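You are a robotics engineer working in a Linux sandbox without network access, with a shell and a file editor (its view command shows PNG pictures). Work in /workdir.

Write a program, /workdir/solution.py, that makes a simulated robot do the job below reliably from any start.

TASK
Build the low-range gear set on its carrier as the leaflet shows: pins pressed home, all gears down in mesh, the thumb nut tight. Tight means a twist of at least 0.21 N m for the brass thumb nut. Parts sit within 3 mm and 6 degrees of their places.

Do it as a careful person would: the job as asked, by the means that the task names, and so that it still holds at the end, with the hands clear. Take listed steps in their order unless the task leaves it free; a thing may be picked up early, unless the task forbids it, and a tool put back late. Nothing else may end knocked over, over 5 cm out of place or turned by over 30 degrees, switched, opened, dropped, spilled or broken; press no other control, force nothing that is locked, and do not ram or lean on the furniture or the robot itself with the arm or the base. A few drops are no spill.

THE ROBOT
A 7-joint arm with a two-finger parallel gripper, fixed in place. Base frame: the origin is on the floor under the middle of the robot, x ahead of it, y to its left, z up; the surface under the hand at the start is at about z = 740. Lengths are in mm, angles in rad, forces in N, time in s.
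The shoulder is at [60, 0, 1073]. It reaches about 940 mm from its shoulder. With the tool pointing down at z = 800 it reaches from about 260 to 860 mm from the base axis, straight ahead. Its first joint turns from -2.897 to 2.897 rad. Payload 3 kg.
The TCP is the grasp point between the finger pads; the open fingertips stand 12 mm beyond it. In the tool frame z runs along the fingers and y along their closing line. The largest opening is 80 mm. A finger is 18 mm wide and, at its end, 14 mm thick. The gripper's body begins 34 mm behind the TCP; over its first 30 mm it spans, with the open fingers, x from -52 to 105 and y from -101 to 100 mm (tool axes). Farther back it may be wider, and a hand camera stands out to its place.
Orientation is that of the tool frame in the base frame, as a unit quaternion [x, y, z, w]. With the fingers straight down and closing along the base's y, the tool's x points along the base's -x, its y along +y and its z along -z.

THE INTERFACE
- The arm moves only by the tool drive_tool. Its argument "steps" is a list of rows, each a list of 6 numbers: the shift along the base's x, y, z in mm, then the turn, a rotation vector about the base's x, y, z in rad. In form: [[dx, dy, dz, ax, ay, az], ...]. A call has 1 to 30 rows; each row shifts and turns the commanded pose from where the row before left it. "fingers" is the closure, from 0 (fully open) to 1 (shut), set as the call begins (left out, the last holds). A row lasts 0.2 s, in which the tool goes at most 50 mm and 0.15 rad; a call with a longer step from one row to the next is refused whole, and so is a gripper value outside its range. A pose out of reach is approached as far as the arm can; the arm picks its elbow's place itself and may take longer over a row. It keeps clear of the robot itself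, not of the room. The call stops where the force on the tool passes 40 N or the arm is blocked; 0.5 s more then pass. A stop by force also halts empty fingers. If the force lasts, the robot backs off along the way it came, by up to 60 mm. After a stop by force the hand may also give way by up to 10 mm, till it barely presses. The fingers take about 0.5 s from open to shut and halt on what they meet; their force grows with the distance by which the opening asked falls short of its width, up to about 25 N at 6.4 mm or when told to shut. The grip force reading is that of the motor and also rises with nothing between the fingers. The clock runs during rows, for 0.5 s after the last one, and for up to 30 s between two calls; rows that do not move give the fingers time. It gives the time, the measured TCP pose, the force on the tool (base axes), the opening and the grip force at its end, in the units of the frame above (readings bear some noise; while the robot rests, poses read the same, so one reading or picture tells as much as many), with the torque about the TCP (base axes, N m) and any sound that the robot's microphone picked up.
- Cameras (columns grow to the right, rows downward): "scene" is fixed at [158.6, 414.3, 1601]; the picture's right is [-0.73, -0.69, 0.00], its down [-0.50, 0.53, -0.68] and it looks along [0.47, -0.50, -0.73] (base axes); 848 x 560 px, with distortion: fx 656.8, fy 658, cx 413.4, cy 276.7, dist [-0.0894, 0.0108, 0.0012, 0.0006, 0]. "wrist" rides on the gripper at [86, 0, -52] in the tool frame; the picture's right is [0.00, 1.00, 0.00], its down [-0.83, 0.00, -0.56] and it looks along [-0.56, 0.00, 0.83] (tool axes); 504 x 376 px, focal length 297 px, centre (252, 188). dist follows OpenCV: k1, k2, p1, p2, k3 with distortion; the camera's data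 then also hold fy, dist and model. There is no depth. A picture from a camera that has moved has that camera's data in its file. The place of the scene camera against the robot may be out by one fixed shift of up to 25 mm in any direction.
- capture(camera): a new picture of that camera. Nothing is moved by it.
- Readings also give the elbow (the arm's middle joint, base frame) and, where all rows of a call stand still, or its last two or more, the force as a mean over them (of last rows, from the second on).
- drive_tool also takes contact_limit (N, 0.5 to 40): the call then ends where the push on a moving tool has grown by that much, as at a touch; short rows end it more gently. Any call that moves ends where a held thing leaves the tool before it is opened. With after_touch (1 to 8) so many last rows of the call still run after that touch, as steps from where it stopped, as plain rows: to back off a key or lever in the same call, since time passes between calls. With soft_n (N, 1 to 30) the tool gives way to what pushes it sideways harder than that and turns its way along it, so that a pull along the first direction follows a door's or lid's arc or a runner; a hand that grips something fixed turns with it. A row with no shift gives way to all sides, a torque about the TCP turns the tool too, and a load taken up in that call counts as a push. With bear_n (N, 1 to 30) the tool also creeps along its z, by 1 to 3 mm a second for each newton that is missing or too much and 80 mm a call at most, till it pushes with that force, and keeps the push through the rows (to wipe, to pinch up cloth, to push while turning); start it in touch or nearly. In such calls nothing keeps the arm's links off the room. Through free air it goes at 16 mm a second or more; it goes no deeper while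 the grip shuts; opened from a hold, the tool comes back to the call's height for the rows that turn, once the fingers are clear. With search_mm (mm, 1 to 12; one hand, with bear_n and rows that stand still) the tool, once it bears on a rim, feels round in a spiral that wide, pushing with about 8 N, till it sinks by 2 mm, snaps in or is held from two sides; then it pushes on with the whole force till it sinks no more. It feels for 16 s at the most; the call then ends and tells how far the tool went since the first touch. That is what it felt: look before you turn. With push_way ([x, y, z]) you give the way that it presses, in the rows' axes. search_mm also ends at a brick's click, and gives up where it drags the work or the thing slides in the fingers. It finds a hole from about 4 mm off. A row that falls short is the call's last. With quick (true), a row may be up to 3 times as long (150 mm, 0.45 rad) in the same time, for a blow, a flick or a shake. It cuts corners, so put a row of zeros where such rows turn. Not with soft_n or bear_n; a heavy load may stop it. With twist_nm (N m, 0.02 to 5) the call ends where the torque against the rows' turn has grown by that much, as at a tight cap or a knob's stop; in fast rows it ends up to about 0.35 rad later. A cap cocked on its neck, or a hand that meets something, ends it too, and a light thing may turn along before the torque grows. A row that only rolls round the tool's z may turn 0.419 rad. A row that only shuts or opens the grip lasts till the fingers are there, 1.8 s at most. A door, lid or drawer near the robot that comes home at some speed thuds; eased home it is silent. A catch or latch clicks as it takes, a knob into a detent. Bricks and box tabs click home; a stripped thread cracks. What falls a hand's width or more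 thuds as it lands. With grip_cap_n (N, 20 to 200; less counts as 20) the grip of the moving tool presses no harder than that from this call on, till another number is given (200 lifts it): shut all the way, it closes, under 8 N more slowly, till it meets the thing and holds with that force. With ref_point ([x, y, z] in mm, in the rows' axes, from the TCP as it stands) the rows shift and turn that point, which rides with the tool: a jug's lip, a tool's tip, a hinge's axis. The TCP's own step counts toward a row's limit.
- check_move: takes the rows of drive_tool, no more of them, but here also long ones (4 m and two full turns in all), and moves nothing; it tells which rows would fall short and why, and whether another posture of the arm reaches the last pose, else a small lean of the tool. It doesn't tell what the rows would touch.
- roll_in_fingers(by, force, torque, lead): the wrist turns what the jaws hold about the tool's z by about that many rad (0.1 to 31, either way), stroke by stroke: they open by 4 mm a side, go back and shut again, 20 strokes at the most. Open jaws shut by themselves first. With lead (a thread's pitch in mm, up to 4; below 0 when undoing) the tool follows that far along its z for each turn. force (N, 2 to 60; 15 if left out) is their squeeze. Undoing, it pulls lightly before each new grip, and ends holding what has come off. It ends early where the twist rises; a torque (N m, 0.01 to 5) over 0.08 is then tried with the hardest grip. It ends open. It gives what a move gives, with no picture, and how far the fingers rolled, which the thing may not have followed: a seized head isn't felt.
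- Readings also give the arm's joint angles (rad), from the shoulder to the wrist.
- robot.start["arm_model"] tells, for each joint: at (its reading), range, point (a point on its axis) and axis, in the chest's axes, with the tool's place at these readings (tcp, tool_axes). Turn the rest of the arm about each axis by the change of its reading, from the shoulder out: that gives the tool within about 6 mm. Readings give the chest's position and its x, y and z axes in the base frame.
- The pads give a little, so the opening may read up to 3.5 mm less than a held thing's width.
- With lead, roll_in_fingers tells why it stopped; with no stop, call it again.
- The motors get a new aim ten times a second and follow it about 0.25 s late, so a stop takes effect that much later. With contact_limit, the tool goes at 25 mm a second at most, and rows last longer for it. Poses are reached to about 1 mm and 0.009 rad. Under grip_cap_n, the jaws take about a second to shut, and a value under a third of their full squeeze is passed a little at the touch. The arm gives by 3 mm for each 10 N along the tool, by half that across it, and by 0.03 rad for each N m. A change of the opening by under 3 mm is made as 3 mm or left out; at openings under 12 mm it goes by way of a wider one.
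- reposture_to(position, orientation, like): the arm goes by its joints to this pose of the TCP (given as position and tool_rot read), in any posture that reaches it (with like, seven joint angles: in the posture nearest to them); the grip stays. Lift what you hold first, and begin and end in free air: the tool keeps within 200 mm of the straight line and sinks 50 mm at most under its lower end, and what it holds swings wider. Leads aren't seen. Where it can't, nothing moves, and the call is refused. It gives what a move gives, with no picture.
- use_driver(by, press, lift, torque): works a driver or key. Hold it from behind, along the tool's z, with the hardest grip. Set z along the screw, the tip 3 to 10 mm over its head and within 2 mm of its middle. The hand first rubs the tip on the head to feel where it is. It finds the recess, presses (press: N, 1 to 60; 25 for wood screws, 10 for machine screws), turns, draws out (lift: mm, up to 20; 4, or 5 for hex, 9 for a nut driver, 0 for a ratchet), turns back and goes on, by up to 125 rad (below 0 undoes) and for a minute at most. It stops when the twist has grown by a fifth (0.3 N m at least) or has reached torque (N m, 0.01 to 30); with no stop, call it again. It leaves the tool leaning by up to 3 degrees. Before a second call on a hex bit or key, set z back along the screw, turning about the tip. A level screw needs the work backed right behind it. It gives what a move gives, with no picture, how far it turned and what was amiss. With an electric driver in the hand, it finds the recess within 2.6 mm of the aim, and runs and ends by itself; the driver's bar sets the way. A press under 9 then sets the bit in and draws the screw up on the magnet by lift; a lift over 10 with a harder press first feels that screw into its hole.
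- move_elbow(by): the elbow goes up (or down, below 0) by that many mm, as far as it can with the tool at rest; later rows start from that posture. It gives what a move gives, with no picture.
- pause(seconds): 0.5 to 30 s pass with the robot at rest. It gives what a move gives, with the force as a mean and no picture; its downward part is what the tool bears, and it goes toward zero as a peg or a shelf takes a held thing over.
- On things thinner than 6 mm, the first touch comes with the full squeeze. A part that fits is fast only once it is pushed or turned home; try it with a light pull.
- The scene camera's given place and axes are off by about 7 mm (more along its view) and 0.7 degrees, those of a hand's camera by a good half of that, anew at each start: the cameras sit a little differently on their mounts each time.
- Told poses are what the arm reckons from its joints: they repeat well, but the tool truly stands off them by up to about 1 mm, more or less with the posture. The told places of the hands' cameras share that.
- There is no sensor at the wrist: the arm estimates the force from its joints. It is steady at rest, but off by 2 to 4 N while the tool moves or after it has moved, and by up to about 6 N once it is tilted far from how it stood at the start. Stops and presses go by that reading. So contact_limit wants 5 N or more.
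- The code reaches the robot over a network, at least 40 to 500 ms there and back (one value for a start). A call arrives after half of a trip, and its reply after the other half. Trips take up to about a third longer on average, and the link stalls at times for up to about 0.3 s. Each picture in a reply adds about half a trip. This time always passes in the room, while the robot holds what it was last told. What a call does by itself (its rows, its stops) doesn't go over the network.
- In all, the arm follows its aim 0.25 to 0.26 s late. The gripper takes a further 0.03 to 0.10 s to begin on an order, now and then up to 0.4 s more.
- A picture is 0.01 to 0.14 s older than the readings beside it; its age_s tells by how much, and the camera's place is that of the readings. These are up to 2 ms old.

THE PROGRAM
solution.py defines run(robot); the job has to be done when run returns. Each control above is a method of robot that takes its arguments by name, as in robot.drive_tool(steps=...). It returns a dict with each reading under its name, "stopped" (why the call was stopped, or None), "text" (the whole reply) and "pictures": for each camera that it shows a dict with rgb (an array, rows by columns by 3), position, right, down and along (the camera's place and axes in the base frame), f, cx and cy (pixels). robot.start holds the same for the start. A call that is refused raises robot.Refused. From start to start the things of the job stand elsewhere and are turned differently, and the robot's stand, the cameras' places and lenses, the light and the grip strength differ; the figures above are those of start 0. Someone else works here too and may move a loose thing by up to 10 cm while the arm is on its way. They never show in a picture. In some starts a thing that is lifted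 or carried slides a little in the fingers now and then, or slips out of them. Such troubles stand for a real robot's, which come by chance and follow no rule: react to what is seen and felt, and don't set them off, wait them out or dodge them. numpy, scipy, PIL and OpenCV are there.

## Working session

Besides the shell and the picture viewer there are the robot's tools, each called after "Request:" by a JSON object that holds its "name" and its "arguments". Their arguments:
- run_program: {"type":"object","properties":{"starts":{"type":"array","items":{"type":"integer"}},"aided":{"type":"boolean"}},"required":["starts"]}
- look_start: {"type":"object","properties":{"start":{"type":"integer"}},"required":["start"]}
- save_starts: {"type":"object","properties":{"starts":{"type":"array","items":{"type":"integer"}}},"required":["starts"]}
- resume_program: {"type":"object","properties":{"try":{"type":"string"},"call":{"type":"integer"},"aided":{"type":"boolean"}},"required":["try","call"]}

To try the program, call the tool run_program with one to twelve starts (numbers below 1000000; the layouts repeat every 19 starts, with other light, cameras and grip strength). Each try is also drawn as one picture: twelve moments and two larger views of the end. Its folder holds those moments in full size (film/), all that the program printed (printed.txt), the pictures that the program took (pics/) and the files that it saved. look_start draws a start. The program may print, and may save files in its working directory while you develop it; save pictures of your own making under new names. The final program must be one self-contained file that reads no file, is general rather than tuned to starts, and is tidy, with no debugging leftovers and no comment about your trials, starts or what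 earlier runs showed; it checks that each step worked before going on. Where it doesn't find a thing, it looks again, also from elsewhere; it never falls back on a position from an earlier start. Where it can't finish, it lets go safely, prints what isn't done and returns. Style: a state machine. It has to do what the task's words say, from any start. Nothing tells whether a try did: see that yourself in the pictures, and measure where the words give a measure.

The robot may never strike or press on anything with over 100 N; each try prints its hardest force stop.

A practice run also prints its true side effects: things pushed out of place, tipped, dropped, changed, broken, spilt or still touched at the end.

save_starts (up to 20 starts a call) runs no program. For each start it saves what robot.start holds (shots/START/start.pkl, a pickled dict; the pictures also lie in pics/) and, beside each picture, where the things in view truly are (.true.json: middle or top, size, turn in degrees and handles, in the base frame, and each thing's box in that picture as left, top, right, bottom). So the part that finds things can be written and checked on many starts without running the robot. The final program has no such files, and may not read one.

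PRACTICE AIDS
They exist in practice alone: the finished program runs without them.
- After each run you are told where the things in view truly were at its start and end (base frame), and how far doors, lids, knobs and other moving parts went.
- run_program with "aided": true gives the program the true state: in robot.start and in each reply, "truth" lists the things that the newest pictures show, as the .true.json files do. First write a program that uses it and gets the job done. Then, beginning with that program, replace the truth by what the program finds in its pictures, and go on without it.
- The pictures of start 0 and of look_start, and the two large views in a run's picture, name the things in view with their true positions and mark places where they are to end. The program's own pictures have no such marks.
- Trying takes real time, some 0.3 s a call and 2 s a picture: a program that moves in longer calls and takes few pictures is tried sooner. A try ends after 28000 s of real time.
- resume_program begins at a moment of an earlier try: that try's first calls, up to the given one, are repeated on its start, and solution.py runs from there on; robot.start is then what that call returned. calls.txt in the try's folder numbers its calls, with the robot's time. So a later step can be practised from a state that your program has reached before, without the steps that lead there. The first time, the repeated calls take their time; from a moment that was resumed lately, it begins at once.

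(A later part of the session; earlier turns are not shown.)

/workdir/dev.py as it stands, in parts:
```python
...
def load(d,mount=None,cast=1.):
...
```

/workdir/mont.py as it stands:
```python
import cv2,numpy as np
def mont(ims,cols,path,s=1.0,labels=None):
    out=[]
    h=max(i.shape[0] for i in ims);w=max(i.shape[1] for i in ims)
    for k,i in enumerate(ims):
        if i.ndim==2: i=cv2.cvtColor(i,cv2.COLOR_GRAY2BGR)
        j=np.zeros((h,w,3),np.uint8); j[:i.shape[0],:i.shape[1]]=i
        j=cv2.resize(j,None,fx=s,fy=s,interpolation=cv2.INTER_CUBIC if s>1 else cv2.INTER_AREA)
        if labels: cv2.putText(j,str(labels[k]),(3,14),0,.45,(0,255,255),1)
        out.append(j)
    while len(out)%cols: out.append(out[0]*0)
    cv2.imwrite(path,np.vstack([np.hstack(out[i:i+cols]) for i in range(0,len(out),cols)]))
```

```bash
cd /workdir && cat > lg.py <<'E'
from dev import *
for a in sys.argv[1:]:
    d,lo,hi=a.split(':'); L=pickle.load(open('runs/'+d+'/log.pkl','rb')); print(d)
    for i in range(int(lo),int(hi)+1):
        n,t,kw,r=L[i]
        if 'position' not in r: print(i,t,n); continue
        A=Rotation.from_quat(r['tool_rot']).as_matrix()
        print(i,t,len(kw.get('steps',[])),r['position'],'y%.2f l%.2f'%(np.arctan2(-A[0,1],A[1,1]),np.arctan2(-A[2,0],-A[2,2])),np.round(r['joint angles'],1).tolist(),r['contact_force'],r['grip_width'],(r['stopped'] or '')[18:50],r.get('heard',''),[k+str(r[k]) for k in r if 'short' in k or 'reach' in k] or '')
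E
python3 lg.py 016_start1:358:365 016_start8:193:200 016_start8:43:47 016_start8:437:442 016_start8:456:458 016_start9:65:67; grep -A3 "#359 park" runs/016_start1/printed.txt
```

```text
016_start1
358 pick 2 [158.3, 808.3, 763.0] y-2.28 l-0.25 [1.4, 1.2, 0.1, 1.0, -0.4, 0.8, -2.3] [-0.3, -0.2, -0.4] 31.4   
359 pick 4 [158.2, 808.5, 788.2] y-2.28 l-0.25 [1.4, 1.2, 0.2, 1.0, -0.4, 0.8, -2.3] [-0.9, -0.8, -0.3] 31.4   
360 park 15 [135.7, 625.1, 785.3] y3.02 l-0.25 [1.6, 0.7, -0.1, 1.9, -0.3, 0.6, -1.3] [-1.5, 0.0, 0.3] 31.4   
361 park 12 [136.2, 626.0, 763.3] y3.02 l-0.25 [1.6, 0.7, -0.1, 1.8, -0.3, 0.6, -1.3] [1.1, 1.0, 0.6] 31.4   
362 park 2 [136.2, 626.0, 762.3] y3.02 l-0.25 [1.6, 0.7, -0.1, 1.8, -0.3, 0.6, -1.3] [0.0, 0.2, 0.0] 49.4   
363 sight 8 [135.9, 625.4, 916.9] y3.02 l-0.25 [1.6, 0.4, -0.1, 1.9, -0.3, 0.8, -1.3] [0.3, 0.1, -0.8] 49.4   
364 sight 16 [136.2, 625.2, 812.2] y1.45 l-0.00 [1.7, 0.6, -0.2, 1.9, 0.2, 0.6, -0.1] [0.9, 0.6, 0.3] 49.4   
365 sight capture
016_start8
193 park 27 [567.0, -52.0, 852.0] y-1.66 l0.00 [0.8, 0.4, -0.8, 2.3, 0.6, 0.6, 1.2] [-2.5, 0.4, -0.7] 15.3   
194 park 4 [567.2, -51.9, 937.0] y-1.67 l0.00 [1.0, 0.2, -1.1, 2.3, 0.2, 0.7, 1.4] [-1.1, 1.6, 0.0] 15.3   
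195 park 0 [566.9, -51.9, 937.3] y-1.67 l-0.00 [0.1, 0.1, -0.2, 2.4, 0.0, 0.7, 1.5] [-0.6, 3.3, -1.6] 15.3   
196 park 10 [567.6, -52.0, 790.5] y-1.68 l-0.95 [-0.3, 0.6, -0.1, 2.1, 1.1, 1.1, 0.5] [-2.1, -0.4, -1.2] 15.3   
197 park 12 [567.6, -51.5, 769.6] y-1.68 l-0.95 [-0.3, 0.7, -0.0, 2.1, 1.1, 1.1, 0.4] [-2.3, -0.7, 1.3] 15.3  the force on the tool changed b  
198 park 2 [567.6, -51.5, 769.6] y-1.68 l-0.95 [-0.3, 0.7, -0.0, 2.1, 1.1, 1.1, 0.4] [-2.2, -0.6, 0.9] 33.3   
199 sight 8 [567.4, -51.5, 917.5] y-1.68 l-0.95 [-0.3, 0.3, -0.1, 2.2, 1.0, 1.2, 0.7] [-2.5, -1.2, -0.4] 33.3   
200 sight 21 [567.8, -49.7, 816.1] y0.49 l0.00 [-0.1, 0.4, 0.0, 2.4, -0.0, 0.4, -0.6] [0.4, 1.6, -1.2] 33.3   
016_start8
43 press_pins 2 [639.0, 92.4, 877.1] y-0.79 l0.00 [0.2, 0.4, -0.0, 2.1, 0.0, 0.6, 0.9] [0.6, 1.4, 0.5] 0.0   
44 press_pins 3 [639.9, 92.0, 841.1] y-0.79 l0.00 [0.2, 0.5, -0.0, 2.1, 0.0, 0.6, 0.9] [-0.2, -0.1, 0.2] 0.0   
45 press_pins 9 [640.5, 92.0, 835.7] y-0.79 l0.00 [0.2, 0.5, -0.0, 2.1, 0.0, 0.6, 0.9] [-5.3, -2.7, 18.0] 0.0  snap 
46 press_pins 4 [638.8, 92.6, 877.4] y-0.79 l0.00 [0.2, 0.4, -0.0, 2.1, 0.0, 0.6, 0.9] [-1.7, 0.7, -1.4] 0.0  pop 
47 press_pins 2 [639.6, 91.8, 876.4] y-0.79 l0.00 [0.2, 0.4, -0.0, 2.1, 0.0, 0.6, 0.9] [-2.0, -0.3, -0.9] 0.0   
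016_start8
437 press_pins 3 [639.1, 92.5, 876.8] y-0.79 l-0.00 [0.3, 0.4, -0.1, 2.1, 0.1, 0.7, 0.9] [-2.7, -0.2, -0.5] 0.0   
438 press_pins 3 [640.0, 91.8, 841.5] y-0.79 l0.00 [0.3, 0.5, -0.1, 2.1, 0.1, 0.6, 0.9] [-1.2, -1.0, 0.8] 0.0   
439 press_pins 9 [640.4, 91.5, 835.7] y-0.79 l0.01 [0.3, 0.5, -0.1, 2.1, 0.1, 0.6, 0.9] [-4.8, -2.3, 16.5] 0.0  snap 
440 press_pins 4 [638.5, 92.6, 876.5] y-0.78 l0.00 [0.3, 0.4, -0.1, 2.1, 0.1, 0.7, 0.9] [0.1, -0.8, -0.2] 0.0  pop 
441 press_pins 13 [639.3, 148.4, 877.2] y0.78 l-0.01 [0.1, 0.4, 0.2, 2.0, -0.1, 0.7, -0.4] [-2.4, 0.4, 0.3] 0.0   
442 press_pins 3 [639.7, 149.3, 841.3] y0.79 l0.00 [0.1, 0.5, 0.2, 2.0, -0.2, 0.6, -0.4] [-2.0, -1.8, -0.5] 0.0   
016_start8
456 press_pins 9 [639.8, 92.3, 835.6] y-0.79 l0.00 [0.2, 0.5, -0.1, 2.1, 0.1, 0.6, 0.9] [-8.7, 0.0, 16.3] 0.0  snap 
457 press_pins 4 [639.1, 92.3, 877.1] y-0.79 l-0.01 [0.3, 0.4, -0.1, 2.1, 0.1, 0.7, 0.9] [-1.3, 0.4, -1.7] 0.0  pop 
458 press_pins 13 [639.4, 148.5, 876.9] y0.78 l0.00 [0.1, 0.4, 0.2, 2.0, -0.1, 0.7, -0.4] [-1.8, 1.1, -2.3] 0.0   
016_start9
65 press_pins 3 [587.9, 97.6, 841.2] y0.79 l-0.00 [-0.1, 0.4, 0.3, 2.3, -0.2, 0.5, -0.5] [-1.9, -1.8, 0.1] 0.0   
66 press_pins 9 [588.8, 97.8, 836.3] y0.79 l0.00 [-0.1, 0.4, 0.3, 2.3, -0.2, 0.5, -0.5] [-1.5, -0.7, 1.7] 0.0 the force on the tool passed its snap 
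67 press_pins 4 [588.7, 98.0, 876.4] y0.79 l0.00 [-0.1, 0.3, 0.3, 2.3, -0.2, 0.6, -0.5] [-0.9, 0.6, 1.2] 0.0   
 702 #359 park carrier cross 2 [-5.5  0.  22.3] 31.4
 710 #362 choose carrier cross 2
 710 #362 sight carrier cross 2
 716 #365 doubt carrier cross 2
```

```bash
cd /workdir && cat mk.sh && cat src/10_core.py src/20_see.py
```

```text
cd /workdir; cat src/*.py spy.py > solution.py; python3 -c "import solution"
"""Builds the low-range planetary gear set on its carrier, in the leaflet's order.

Lengths are in mm, angles in rad, forces in N; places are in the robot's base frame.
"""
import re
from collections import Counter, namedtuple
from contextlib import suppress
from dataclasses import dataclass, field, replace
from functools import cached_property
from itertools import product

import cv2
import numpy as np
from scipy.ndimage import gaussian_filter1d, map_coordinates
from scipy.optimize import least_squares
from scipy.spatial.transform import Rotation

PI = np.pi
UP = np.array([0.0, 0.0, 1.0])

# The robot.
SHOULDER = np.array([60.0, 0.0, 1073.0])
MAX_OPENING = 80.0
FINGERTIP, PALM = 12.0, 34.0        # beyond and behind the TCP
YAW_RANGE = (-1.8, 3.4)             # of the tool, from the direction in which the arm points
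EASY_STRETCH, FULL_STRETCH = 700.0, 718.0   # from the shoulder to the wrist

# The carrier on its base plate.
TABLE_Z = 740.0
PLATE_Z, PLATE_HALF, BOLT_CIRCLE = TABLE_Z + 9.0, 86.0, 102.0
DISC_Z, DISC_R = TABLE_Z + 40.0, 52.1
RIM_Z, RIM_INNER, RIM_OUTER = TABLE_Z + 49.5, 58.8, 68.0
PIN_CIRCLE, HOLE_R = 40.0, 6.0
PIN_TOP, SHAFT_TOP = DISC_Z + 43.0, DISC_Z + 72.0

# The pin rack and the leaflet on its stand (half depth and half width).
RACK_Z, RACK_HALF = TABLE_Z + 20.0, (90.0, 22.0)
RACK_FLOOR, RACK_SLOTS = TABLE_Z + 4.0, (-66.0, -22.0, 22.0, 66.0)
LEAFLET_Z, LEAFLET_HALF = TABLE_Z + 268.0, (95.0, 213.0)

# Heights of the TCP.
SURVEY_Z = TABLE_Z + 290.0
CARRY_Z = SHAFT_TOP + 65.0

# Where the hand stops to look the table over: distance from the shoulder, and angle from the carrier.
SURVEY_STOPS = ((330, -0.75), (330, 0.0), (330, 0.75), (580, 0.66), (580, 0.22), (580, -0.22), (580, -0.66))


@dataclass(frozen=True)
class Kind:
    name: str
    count: int
    finish: str     # its colour class in pictures
    likeness: float  # the least score at which a picture is taken to show it
    body: tuple     # stacked cylinders, as (radius, from, to) over its foot
    face: tuple     # inner and outer radius of its top face
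    width: float    # the jaws' opening on it
    grip: float     # height of the TCP over its foot
    entry: float    # height of its foot where it first meets the carrier
    seat: float     # height of its foot when home

    @property
    def radius(self):
        return self.body[0][0]

    @property
    def bore(self):
        return 8.1 if self.face[0] > 8 else 5.2

    @property
    def height(self):
        return self.body[-1][2]

    def shell(self, grown=0.0):
        """Points `grown` outside its surface, about its middle, with its axis up."""
        tubes = [(0, radius + grown, low - grown, high + grown) for radius, low, high in self.body]
        if self is RING:
            tubes.append((0, RING_BORE - grown, -grown, self.height + grown))
        if self is CROSS:
            tubes += [(eye, EYE_FACE[1] + grown, -grown, EYE_HEIGHT + grown) for eye in pin_places(0, 0)]
        return np.vstack([centre + radius * spokes(12 if radius < 30 else 36) + (z - self.height / 2) * UP
                          for centre, radius, low, high in tubes
                          for z in np.linspace(low, high, 2 + int((high - low) / 12))])


PIN = Kind("pin", 4, "steel", 0.6, ((5, 0, 53),), (0, 4.8), 9.3, 42, DISC_Z, DISC_Z - 10)
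BUSH = Kind("bush", 4, "bronze", 0.55, ((11, 0, 10), (8, 10, 32)), (5.4, 7.8), 15.4, 26, PIN_TOP, DISC_Z)
BEARING = Kind("thrust bearing", 1, "steel", 0.78, ((19, 0, 10),), (9.2, 19.1), 37.3, 13.5, SHAFT_TOP, DISC_Z)
SUN = Kind("sun gear", 1, "black", 0.55, ((26, 0, 20),), (9.3, 21.6), 51.5, 18, SHAFT_TOP, DISC_Z + 10)
PLANET = Kind("planet gear", 4, "steel", 0.63, ((18, 0, 20),), (9.0, 13.5), 35.2, 17, PIN_TOP, DISC_Z + 10)
RING = Kind("ring gear", 1, "black", 0.6, ((65, 0, 20),), (59.0, 64.8), 11.0, 16, PIN_TOP, DISC_Z + 10)
CROSS = Kind("carrier cross", 1, "steel", 0.4, ((16, 0, 24),), (10.0, 15.8), 31.6, 22, SHAFT_TOP, DISC_Z + 32)
NUT = Kind("thumb nut", 1, "brass", 0.5, ((16, 0, 17),), (5.3, 15.8), 31.5, 14, SHAFT_TOP, DISC_Z + 56)
BUILD_ORDER = (PIN, BUSH, BEARING, SUN, PLANET, RING, CROSS, NUT)

RING_BORE, RING_WALL = 55.0, 59.5   # radii of the ring's teeth, and of the jaws' pinch on it
NUT_PITCH, NUT_TORQUE = 1.5, 0.35   # mm a turn, N m
EYE_HEIGHT, EYE_FACE = 8.0, (6.8, 11.5)   # the cross's four eyes


# ---------------------------------------------------------------- geometry

def heading(angle):
    """Level unit vector(s) at the given angle(s) from the base's x."""
    angle = np.asarray(angle, float)
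    return np.stack([np.cos(angle), np.sin(angle), np.zeros_like(angle)], -1)


def at(place, z):
    return np.array([place[0], place[1], z], float)


def wrap(angle, period=2 * PI):
    return (angle + period / 2) % period - period / 2


def azimuth(place):
    return float(np.arctan2(place[1] - SHOULDER[1], place[0] - SHOULDER[0]))


def apart(a, b):
    """Level distance between two places."""
    return float(np.hypot(a[0] - b[0], a[1] - b[1]))


def ramp(value, zero, one):
    return np.clip((value - zero) / (one - zero), 0, 1)


def spokes(count):
    return heading(np.arange(count) * 2 * PI / count)


class Pose(namedtuple("Pose", "p yaw lean", defaults=(0.0,))):
    """Tool pose: the camera looks towards `yaw`, and `lean` swings the fingertips that way."""

    @property
    def axes(self):
        return Rotation.from_euler("yz", [PI - self.lean, self.yaw]).as_matrix()

    def raised(self, by):
        return self._replace(p=self.p + by * UP)

    def level(self, z):
        return self._replace(p=at(self.p, z))


def between(start, end, shift, turn):
    """Poses from after `start` to `end`, at most `shift` and `turn` from one to the next."""
    count = int(np.ceil(max(np.linalg.norm(end.p - start.p) / shift,
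                            np.hypot(end.yaw - start.yaw, end.lean - start.lean) / turn, 1)))
    return [Pose(*(a + (b - a) * k / count for a, b in zip(start, end))) for k in range(1, count + 1)]


def finger_corners(opening, side):
    """Corners of one finger in the tool frame."""
    return np.array([[x, side * (opening / 2 + y), z] for x in (-10, 10)
                     for y, z in ((0, FINGERTIP), (14, FINGERTIP), (0, -36), (28, -36))])


# ---------------------------------------------------------------- pictures

BRIGHT = np.array([1, 1, 1]) / 3
BLUE = np.array([-1.0, 0.0, 1.0])

# Points on an edge, its direction there, its outward side, and the colour that grows outward.
Edge = namedtuple("Edge", "points along outward colour")


def circle(centre, radius, colour, count=60):
    out = spokes(count)
    return Edge(centre + radius * out, np.cross(UP, out), out, colour)


class View:
    """One picture with its camera; `mount` corrects the told place and axes, `cast` the colours."""

    def __init__(self, picture, mount=None, cast=1.0):
        self.rgb = (np.asarray(picture["rgb"]) / cast).astype(np.float32)
        self.told_place = np.array(picture["position"], float)
        self.told_axes = np.stack([picture[k] for k in ("right", "down", "along")], 1)
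        self.focal = np.array([picture["f"], picture.get("fy", picture["f"])])
        self.middle = np.array([picture["cx"], picture["cy"]]) - 0.5
        self.dist = np.array(picture.get("dist", np.zeros(5)), float)
        self.free = np.ones(self.rgb.shape[:2], np.float32)
        self.remount(np.zeros(6) if mount is None else mount)

    def remount(self, mount):
        self.place = self.told_place + self.told_axes @ mount[:3]
        self.axes = self.told_axes @ Rotation.from_rotvec(mount[3:] / 1000).as_matrix()

    def hide_fingers(self, tcp, axes, opening):
        for side in (-1, 1):
            corners = self.project(tcp + finger_corners(opening, side) @ axes.T)
            cv2.fillConvexPoly(self.free, cv2.convexHull(corners.round().astype(np.int32)), 0)

    def project(self, points):
        local = (points - self.place) @ self.axes
        flat = np.clip(local[..., :2] / np.maximum(local[..., 2:], 1.0), -1.3, 1.3)
        if self.dist.any():
            k1, k2, p1, p2, k3 = self.dist
            x, y = flat[..., 0], flat[..., 1]
            r2 = x * x + y * y
            gain = 1 + r2 * (k1 + r2 * (k2 + r2 * k3))
            flat = np.stack([x * gain + 2 * p1 * x * y + p2 * (r2 + 2 * x * x),
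                             y * gain + 2 * p2 * x * y + p1 * (r2 + 2 * y * y)], -1)
        return flat * self.focal + self.middle

    def lift(self, pixel, z):
        """The point at height z that is seen at a pixel."""
        ray = self.axes @ np.append((pixel - self.middle) / self.focal, 1.0)
        return self.place + ray * (z - self.place[2]) / ray[2]

    @cached_property
    def classes(self):
        """How much each pixel looks like the table mat and like each finish, from 0 to 1."""
        r, g, b = cv2.split(cv2.GaussianBlur(self.rgb, (0, 0), 0.6))
        total = r + g + b + 6
        blue, red = (b - r) / total, (r - g) / total
        light = total / np.median(total[blue > 0.12] if (blue > 0.12).any() else total)
        grey = ramp(blue, 0.13, 0.06) * ramp(blue, -0.15, -0.09)
        warmth = red / np.maximum(-blue, 0.05)
        mat = ramp(blue, 0.09, 0.14) * ramp((b - g) / total, 0.03, 0.06) * ramp(light, 0.25, 0.4)
        unshaded = b * cv2.GaussianBlur(mat, (0, 0), 12) / (cv2.GaussianBlur(b * mat, (0, 0), 12) + 0.01)
        plate = ramp(red, 0.07, 0.14) * ramp(warmth, 0.68, 0.8)
        return {"mat": mat,
                "ground": np.maximum(mat * ramp(unshaded, 0.62, 0.82), plate) * self.free,
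                "steel": grey * ramp(light, 0.65, 0.95),
                "black": grey * ramp(light, 0.22, 0.38) * (1 - 0.6 * ramp(light, 0.9, 1.25)),
                "brass": ramp(blue, -0.04, -0.13) * ramp(warmth, 0.48, 0.34) * ramp(light, 0.45, 0.7),
                "bronze": ramp(red, 0.0, 0.07) * ramp(warmth, 0.25, 0.4) * ramp(warmth, 0.95, 0.8),
                "wood": ramp(blue, 0.05, -0.02) * ramp(blue, -0.13, -0.09) * ramp(light, 0.9, 1.25)}

    def sample(self, image, points):
        """Values of a picture-sized array at a 2-D array of points; 0 outside the picture."""
        return cv2.remap(image, self.project(points).astype(np.float32), None, cv2.INTER_LINEAR)

    def trace(self, edge, reach):
        """Seeks an edge within `reach` px of its place: pixels, normals and which were found."""
        pixels = self.project(edge.points)
        normals = (self.project(edge.points + 0.1 * edge.along) - pixels)[:, ::-1] * [1, -1]
        normals /= np.linalg.norm(normals, axis=1, keepdims=True) + 1e-9
        outward = self.project(edge.points + 0.1 * edge.outward) - pixels
        normals *= np.sign((outward * normals).sum(1))[:, None]
        steps = np.arange(-reach - 2, reach + 2.01, 0.25)
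        grid = (pixels[:, None] + steps[:, None] * normals[:, None]).transpose(2, 0, 1)[::-1]
        profile = map_coordinates(self.rgb @ edge.colour.astype(np.float32), grid, order=1, mode="nearest")
        slope = 4 * gaussian_filter1d(profile, 2.5, axis=1, order=1)[:, 8:-8]
        peak = slope.argmax(1)
        inner = np.clip(peak, 1, slope.shape[1] - 2)
        before, top, after = (slope[np.arange(len(peak)), inner + k] for k in (-1, 0, 1))
        found = (peak == inner) & (top > 4)
        shift = steps[inner + 8] + 0.125 * (before - after) / np.minimum(before - 2 * top + after, -1e-6)
        pixels = pixels + np.where(found, shift, 0)[:, None] * normals
        return pixels, normals, found & (map_coordinates(self.free, pixels.T[::-1], order=0) > 0)


def fit_edges(model, start, reaches, spread=None):
    """Fits the parameters of `model`, which yields (view, edge) pairs, to the pictures.

    Returns them with the share of the edges' points that lie on an edge in the pictures.
    """
    start = values = np.array(start, float)
    spread = np.full(len(start), 30.0) if spread is None else np.array(spread, float)
    for reach in reaches:
        traces = [view.trace(edge, reach) for view, edge in model(values)]

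        def misses(trial):
            gaps = [((view.project(edge.points) - pixels) * normals).sum(1)[found]
                    for (view, edge), (pixels, normals, found) in zip(model(trial), traces)]
            return np.concatenate(gaps + [0.3 * (trial - start) / spread])

        result = least_squares(misses, values, loss="cauchy", f_scale=0.2 * reach, x_scale=spread, max_nfev=15)
        values = result.x
    hits = np.count_nonzero(np.abs(result.fun[:-len(start)]) < 0.8)
    return values, hits / sum(len(found) for _, _, found in traces)


def level_grid(centre, half, step):
    """A square of level points about a centre; x runs down its rows, y along its columns."""
    ticks = np.arange(-round(half / step), round(half / step) + 1) * step
    return centre + np.stack(np.broadcast_arrays(ticks[:, None], ticks[None], 0.0), -1)


# ---------------------------------------------------------------- finding the carrier

def find_plate(view):
    """Middle and turn of the red base plate, or None."""
    r, g, b = cv2.split(cv2.GaussianBlur(view.rgb, (0, 0), 0.8))
    red = ((r > 1.6 * g + 5) & (r > 1.6 * b + 5) & (g < 1.6 * b + 5)) * view.free
    step = 2.0
    grid = level_grid(at(SHOULDER + [400, 0, 0], PLATE_Z), 900, step)
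    mask = (view.sample(red.astype(np.float32), grid) > 0.5).astype(np.uint8)
    _, labels = cv2.connectedComponents(cv2.dilate(mask, np.ones((3, 3), np.uint8)))
    sizes = np.bincount(labels[mask > 0], minlength=1) * step ** 2
    for label in np.argsort(-sizes)[:6]:
        if sizes[label] < 4000:
            break
        points = grid[(labels == label) & (mask > 0)][:, :2].astype(np.float32)
        turns = np.arange(0, PI / 2, 0.01)
        spans = np.stack([points @ heading(turns + k * PI / 2)[:, :2].T for k in range(2)])
        low, high = spans.min(1), spans.max(1)
        on_border = ((spans < low[:, None] + 5) | (spans > high[:, None] - 5)).sum((0, 1))
        k = on_border.argmax()
        if np.abs(high[:, k] - low[:, k] - 2 * PLATE_HALF).max() < 22:
            middle = (high[:, k] + low[:, k]) / 2
            return at(middle @ heading([turns[k], turns[k] + PI / 2]), DISC_Z), turns[k]
    return None


def pin_places(centre, turn):
    return centre + PIN_CIRCLE * heading(turn + PI / 4 + np.arange(4) * PI / 2)


def carrier_edges(view, centre, turn):
    yield circle(at(centre, RIM_Z), RIM_INNER, BRIGHT, 90)
    yield circle(at(centre, RIM_Z), RIM_OUTER, -BRIGHT, 90)
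    yield circle(at(centre, DISC_Z), DISC_R, -BRIGHT, 90)
    for hole in pin_places(at(centre, DISC_Z), turn):
        yield circle(hole, HOLE_R, BRIGHT, 24)


def fit_carrier(views, centre):
    """Finds the bare carrier and the hand camera's mount together from views all round it."""
    turns = np.arange(0, PI / 2, 0.02)
    holes = np.array([pin_places(centre, turn) for turn in turns])
    shade = sum(view.sample(cv2.GaussianBlur(view.rgb, (0, 0), 4), holes).sum((1, 2)) for view in views)
< truncated lines 330-346 >
..., BRIGHT, 90)),
                (view, circle(at(values, RIM_Z), RIM_OUTER, -BRIGHT, 90))]

    values, share = fit_edges(model, centre[:2], (4, 2.5, 1.5), spread=[1, 1])
    return at(values, DISC_Z) if share > 0.25 and apart(values, centre) < 2 else centre

# ---------------------------------------------------------------- the bench and what stands on it

@dataclass
class Block:
    """An upright obstacle: a rectangle, widened by `radius`; a wedge rises along its x."""
    centre: np.ndarray
    top: float
    half: tuple = (0.0, 0.0)
    turn: float = 0.0
    radius: float = 0.0
    wedge: bool = False

    def local(self, points):
        return (points - self.centre) @ heading([self.turn, self.turn + PI / 2]).T

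    def beside(self, points):
        """Level distance from its outline, below 0 inside."""
        over = np.abs(self.local(points)) - self.half
        return np.linalg.norm(np.maximum(over, 0), axis=-1) + np.minimum(over.max(-1), 0) - self.radius

    def corners(self, grown):
        """Points round its foot and its top, `grown` outside it."""
        local = np.sign(spokes(16) + 1e-6)[:, :2] * self.half + (self.radius + grown) * spokes(16)[:, :2]
        foot = at(self.centre, TABLE_Z) + local @ heading([self.turn, self.turn + PI / 2])
        return np.vstack([foot, foot[(local[:, 0] > 0) | (not self.wedge)] + (self.top - TABLE_Z) * UP])

    def distance(self, points):
        above = points[..., 2] - self.top
        if self.wedge:
            slope = np.arctan2(self.top - TABLE_Z, 2 * self.half[0])
            above = above * np.cos(slope) + (self.half[0] - self.local(points)[..., 0]) * np.sin(slope)
        return np.maximum(self.beside(points), above)


def mosaic(views, name, grid):
    """A colour class on a level grid: its mean and its peak over the views that show each point."""
    seen = np.array([view.sample(view.free, grid) > 0.99 for view in views])
    values = np.array([view.sample(view.classes[name], grid) for view in views]) * seen
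    return (values.sum(0) / np.maximum(seen.sum(0), 1)).astype(np.float32), values.max(0)


def match_rectangle(image, grid, half, turns):
    """The rectangle that is high inside and low around: its middle, turn and contrast."""
    step = grid[0, 1, 1] - grid[0, 0, 1]
    patch = level_grid(np.zeros(3), np.hypot(*half) + 20, step)
    best = (None, 0.0, -np.inf)
    for turn in turns:
        gap = Block(np.zeros(3), 0, half, turn).beside(patch)
        inside, around = (gap < 0) & (gap > -22), (gap > 0) & (gap < 16)
        score = cv2.filter2D(image, -1, (inside / inside.sum() - around / around.sum()).astype(np.float32))
        if score.max() > best[2]:
            best = (grid.reshape(-1, 3)[score.argmax()], turn, score.max())
    return best


def find_table(views, centre, forward):
    """The outline of the mat, and the leaflet's stand on it (or None)."""
    grid = level_grid(at(centre, TABLE_Z), 900, 5.0)
    mat = mosaic(views, "mat", grid)[1]
    _, labels = cv2.connectedComponents(cv2.morphologyEx(
        (mat > 0.6).astype(np.uint8), cv2.MORPH_OPEN, np.ones((5, 5), np.uint8)))
    axes = heading([forward, forward + PI / 2])
    spans = grid[labels == np.bincount(labels.ravel())[1:].argmax() + 1] @ axes.T
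    low, high = np.percentile(spans, [0.05, 99.95], axis=0)
    table = Block(at((low + high) / 2 @ axes, TABLE_Z), TABLE_Z, tuple((high - low) / 2), forward)
    covered = np.where(table.beside(grid) < 0, 1 - mat, 0.4).astype(np.float32)
    middle, turn, contrast = match_rectangle(covered, grid, LEAFLET_HALF, forward + np.arange(-0.5, 0.5, 0.02))
    return table, Block(middle, LEAFLET_Z, LEAFLET_HALF, turn, wedge=True) if contrast > 0.35 else None


def find_rack(views, table, is_open):
    grid = level_grid(at(table.centre, RACK_Z), max(table.half) + 50, 3.0)
    wood = np.where(is_open(grid), mosaic(views, "wood", grid)[0], 0.3).astype(np.float32)
    middle, turn, contrast = match_rectangle(wood, grid, RACK_HALF, np.arange(0, PI, 0.05))
    return fit_rack(views, Block(middle, RACK_Z, RACK_HALF, turn))[0] if contrast > 0.45 else None


def fit_rack(views, rack):
    """Fits the rack's outline: the foot of sides that face the camera, the top of the others."""
    def model(values):
        for view in views:
            for k in range(4):
                out, along = heading(values[2] + k * PI / 2 + np.array([0, PI / 2]))
                middle = at(values, RACK_Z) + RACK_HALF[k % 2] * out
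                if (view.place - rack.centre) @ heading(rack.turn + k * PI / 2) > RACK_HALF[k % 2]:
                    middle[2] = TABLE_Z
                points = middle + np.linspace(-0.9, 0.9, 30)[:, None] * RACK_HALF[1 - k % 2] * along
                yield view, Edge(points, along, out, BLUE)

    values, share = fit_edges(model, np.r_[rack.centre[:2], rack.turn], (10, 6, 3, 2), spread=[5, 5, 0.05])
    return Block(at(values, RACK_Z), RACK_Z, RACK_HALF, values[2]), share


# ---------------------------------------------------------------- finding parts

@dataclass(eq=False)
class Part:
    kind: Kind
    foot: np.ndarray    # the middle of its lower face
    turn: float = 0.0
    score: float = 1.0
    slot: float = None  # a pin's place along the rack
    stray: bool = False  # whether it is anywhere but upright on the mat or in the rack
    axis: np.ndarray = field(default_factory=UP.copy)

    @property
    def middle(self):
        return self.foot + self.kind.height / 2 * self.axis

    @property
    def points(self):
        tip = Rotation.align_vectors([self.axis], [UP])[0]
        return self.middle + (tip * Rotation.from_euler("z", self.turn)).apply(self.kind.shell())

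    def tilt(self, yaw):
        """How far its top leans towards the camera of a hand with that yaw, from -1 up."""
        return (np.arctan2(-self.axis @ heading(yaw), self.axis[2]) + 1) % (2 * PI) - 1

    def either_way_up(self):
        if self.kind in (BUSH, CROSS):
            return [self]
        ways = [self, replace(self, foot=2 * self.middle - self.foot, axis=-self.axis)]
        return [part for part in ways if part.axis[2] > -0.3]

    def blocks(self):
        if self.axis[2] < 1:
            turn, points = np.arctan2(self.axis[1], self.axis[0]), self.points
            half = np.abs((points - self.middle) @ heading([turn, turn + PI / 2]).T).max(0)
            return [Block(self.middle, points[:, 2].max(), tuple(half), turn)]
        blocks = [Block(self.foot, self.foot[2] + top, radius=radius) for radius, _, top in self.kind.body]
        if self.kind is CROSS:
            blocks.append(Block(self.foot, self.foot[2] + EYE_HEIGHT, radius=PIN_CIRCLE + EYE_FACE[1]))
        return blocks

    def grip_pose(self, yaw, lean):
        """Where the TCP takes it, high enough for the fingertips to clear what it rests on."""
        point = self.foot + self.kind.grip * self.axis + (self.kind is RING) * RING_WALL * heading(yaw + PI / 2)
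        floor = self.foot[2] + (self.kind is CROSS) * EYE_HEIGHT if self.axis[2] > 0.9 else self.points[:, 2].min()
        tips = FINGERTIP * np.cos(lean) + 9 * abs(np.sin(lean))
        return Pose(at(point, max(point[2], floor + tips + (0.5 if self.stray else 1.5))), yaw, lean)


def slot_foot(rack, slot):
    return at(rack.centre + slot * heading(rack.turn), RACK_FLOOR)


def is_racked(views, pin):
    """Whether a pin stands in its slot, which would show as a dark hole if it didn't."""
    points = at(pin.foot, RACK_Z) + np.array([2.5, 15])[:, None, None] * spokes(12)
    lights = [view.sample(view.rgb, points).mean(2) for view in views if view.sample(view.free, points).all()]
    return bool(lights) and np.median([hole.mean() / np.median(wood) for hole, wood in lights]) > 0.46


def peaks(score, least, gap):
    """Indices of the separate peaks of a score map."""
    tops = (score >= cv2.dilate(score, np.ones((gap, gap), np.uint8))) & (score > least)
    return [tuple(index) for index in np.argwhere(tops)]


def face_scores(view, finish, face, grid):
    """How well a level ring-shaped face fits at each point of a grid."""
    step = grid[0, 1, 1] - grid[0, 0, 1]
    inner, outer = face
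    radius = np.linalg.norm(level_grid(np.zeros(3), outer + 8, step), axis=-1)
    on = (radius > inner + 0.5) & (radius < outer - 0.5)
    rim = on & (radius > outer - 4)
    around = (radius > outer + 1.5) & (radius < outer + 7)
    bore = radius < 0.72 * inner
    kernel = sum(weight * zone / max(zone.sum(), 1) for weight, zone in ((0.5, on), (0.5, rim), (-0.8, around), (-0.6, bore)))
    seen = view.sample(view.free, grid)
    image = view.sample(view.classes[finish], grid) * seen + 0.5 * (1 - seen)
    return cv2.filter2D(image, -1, kernel.astype(np.float32))


def find_by_face(view, kind, centre, half):
    """Upright parts of a kind within `half` of a centre, by their top faces."""
    grid = level_grid(at(centre, TABLE_Z + kind.height), half + 75, 1.25)
    score = face_scores(view, kind.finish, kind.face, grid)
    parts = [Part(kind, at(grid[index], TABLE_Z), 0.0, score[index]) for index in peaks(score, 0.3, 15)]
    if kind is CROSS:
        turns = np.arange(0, PI / 2, 0.015)
        for part in parts:
            near = level_grid(part.foot + EYE_HEIGHT * UP, 70, 1.0)
            eyes = np.array([pin_places(part.foot, turn) for turn in turns]) - near[0, 0]
            fits = map_coordinates(face_scores(view, "steel", EYE_FACE, near), eyes.T[:2], order=1).mean(0)
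            part.turn, part.score = turns[fits.argmax()], 0.25 * part.score + 0.75 * fits.max()
    return parts


def outline(view, kind, foot, axis):
    """The convex pixel outlines of a part's cylinders."""
    across = np.linalg.svd(axis[None])[2][1:]
    ring = spokes(24)[:, :2] @ across
    return [cv2.convexHull(view.project(np.vstack([foot + low * axis + radius * ring,
                                                   foot + high * axis + radius * ring])).astype(np.float32))[:, 0]
            for radius, low, high in kind.body]


def match_outline(view, image, kind, foot, axis, slack):
    """Shifts a part by up to `slack` till its outline best covers a class: its foot and the contrast."""
    hulls = outline(view, kind, foot, axis)
    scale = view.focal[0] / np.linalg.norm(foot - view.place)
    band, play = int(max(2, 3 * scale)), int(slack * scale) + 1
    corner = np.floor(np.vstack(hulls).min(0)).astype(int) - band - 1
    size = np.ceil(np.vstack(hulls).max(0)).astype(int) + band + 2 - corner
    inside = np.zeros(size[::-1], np.uint8)
    for hull in hulls:
        cv2.fillConvexPoly(inside, np.round((hull - corner) * 16).astype(np.int32), 1, shift=4)
    around = cv2.dilate(inside, cv2.getStructuringElement(cv2.MORPH_ELLIPSE, (2 * band + 1,) * 2)) - inside
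    kernel = (inside / inside.sum() - around / around.sum()).astype(np.float32)
    window = cv2.warpAffine(image, np.c_[np.eye(2), play - corner], tuple((size + 2 * play).tolist()))
    _, contrast, _, where = cv2.minMaxLoc(cv2.matchTemplate(window, kernel, cv2.TM_CCORR))
    middle = foot + kind.height / 2 * axis
    return foot + view.lift(view.project(middle) + np.array(where) - play, middle[2]) - middle, contrast


def find_by_outline(view, kind, centre, half):
    image = view.classes[kind.finish] * view.free
    grid = level_grid(at(centre, TABLE_Z + kind.height / 2), half + 20, 2.0)
    parts = []
    for index in peaks(cv2.GaussianBlur(view.sample(image, grid), (0, 0), 3), 0.35, 9):
        foot, contrast = match_outline(view, image, kind, at(grid[index], TABLE_Z), UP, 14)
        parts.append(Part(kind, foot, 0.0, contrast))
    return parts


def find_parts(view, kind, centre, half):
    finder = find_by_outline if kind is BUSH else find_by_face
    return finder(view, kind, centre, half)


def face_edges(view, kind, foot, turn):
    """The edges of an upright part that fix its place best."""
    top = foot + kind.height * UP
    if kind is RING:
        edge = circle(top, kind.face[1], BLUE, 90)
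        edge.points[edge.outward @ (view.place - foot) > kind.radius, 2] = foot[2]
        return [edge]
    if kind is PIN:
        return [circle(top - 0.5 * UP, kind.face[1], -BRIGHT, 40)]
    if kind is BEARING:
        return [circle(top, kind.face[0], BRIGHT, 40), circle(top, kind.face[1], -BRIGHT, 60)]
    edges = [circle(top - 1.3 * UP, kind.bore, BRIGHT, 40)]
    if kind is CROSS:
        edges += [circle(eye, EYE_FACE[1], -BRIGHT, 30) for eye in pin_places(foot + EYE_HEIGHT * UP, turn)]
    return edges


def refine(view, part):
    """Fits a part's place to its edges in a close view."""
    def model(values):
        return [(view, edge) for edge in face_edges(view, part.kind, at(values, part.foot[2]), values[2])]

    values, share = fit_edges(model, np.r_[part.foot[:2], part.turn], (5, 3, 2), spread=[3, 3, 0.05])
    if share > 0.4 and apart(values, part.foot) < 4:
        part.foot, part.turn = at(values, part.foot[2]), values[2]


def fit_pose(views, kind, place, obstacles):
    """The pose near a place in which a part best fills the hull that views from all round leave."""
    things = [cv2.GaussianBlur(view.classes["ground"], (0, 0), 1) for view in views]
    inset = 2.5 if kind in (SUN, PLANET) else 1.5
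    inner, outer = kind.shell(-inset), kind.shell(3.0)

    def hull(points):
        return 1 - np.max([view.sample(ground, points) for view, ground in zip(views, things)], 0)

    random, count = np.random.default_rng(0), 1500
    middles = place + random.normal(size=(count, 3)) * (6 + kind.radius / 2)
    turns = Rotation.from_quat(random.normal(size=(count, 4)))
    for spread in np.geomspace(5, 0.2, 25):
        points, around = (shell @ turns.as_matrix().transpose(0, 2, 1) for shell in (inner, outer))
        middles[:, 2] = np.maximum(middles[:, 2], TABLE_Z + inset - points[..., 2].min(1))
        points, around = points + middles[:, None], around + middles[:, None]
        free = np.all([block.distance(points) > 0 for block in obstacles], 0)
        finish = np.mean([view.sample(view.classes[kind.finish], points) for view in views], 0)
        scores = (free * (0.75 * hull(points) + 0.25 * finish)).mean(1) - 0.6 * hull(around).mean(1)
        order = np.argsort(-scores)
        middle, axes, score = middles[order[0]], turns[order[0]].as_matrix(), scores[order[0]]
        best = np.repeat(order[:50], 10)
        middles = middles[best] + random.normal(size=(len(best), 3)) * spread
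        turns = Rotation.from_rotvec(random.normal(size=(len(best), 3)) * spread / np.abs(inner).max()) * turns[best]
    axis = axes[:, 2] if axes[2, 2] > 0 or kind in (BUSH, CROSS) else -axes[:, 2]
    axis = UP if axis[2] > 0.99 else axis
    part = Part(kind, middle - kind.height / 2 * axis, np.arctan2(axes[1, 0], axes[0, 0]), score, None, True, axis)
    gap = min(part.points[:, 2].min() - np.array([TABLE_Z, PLATE_Z, RACK_Z, DISC_Z]), key=abs)
    part.foot[2] -= gap if abs(gap) < 3.5 else 0.0
    return part
```

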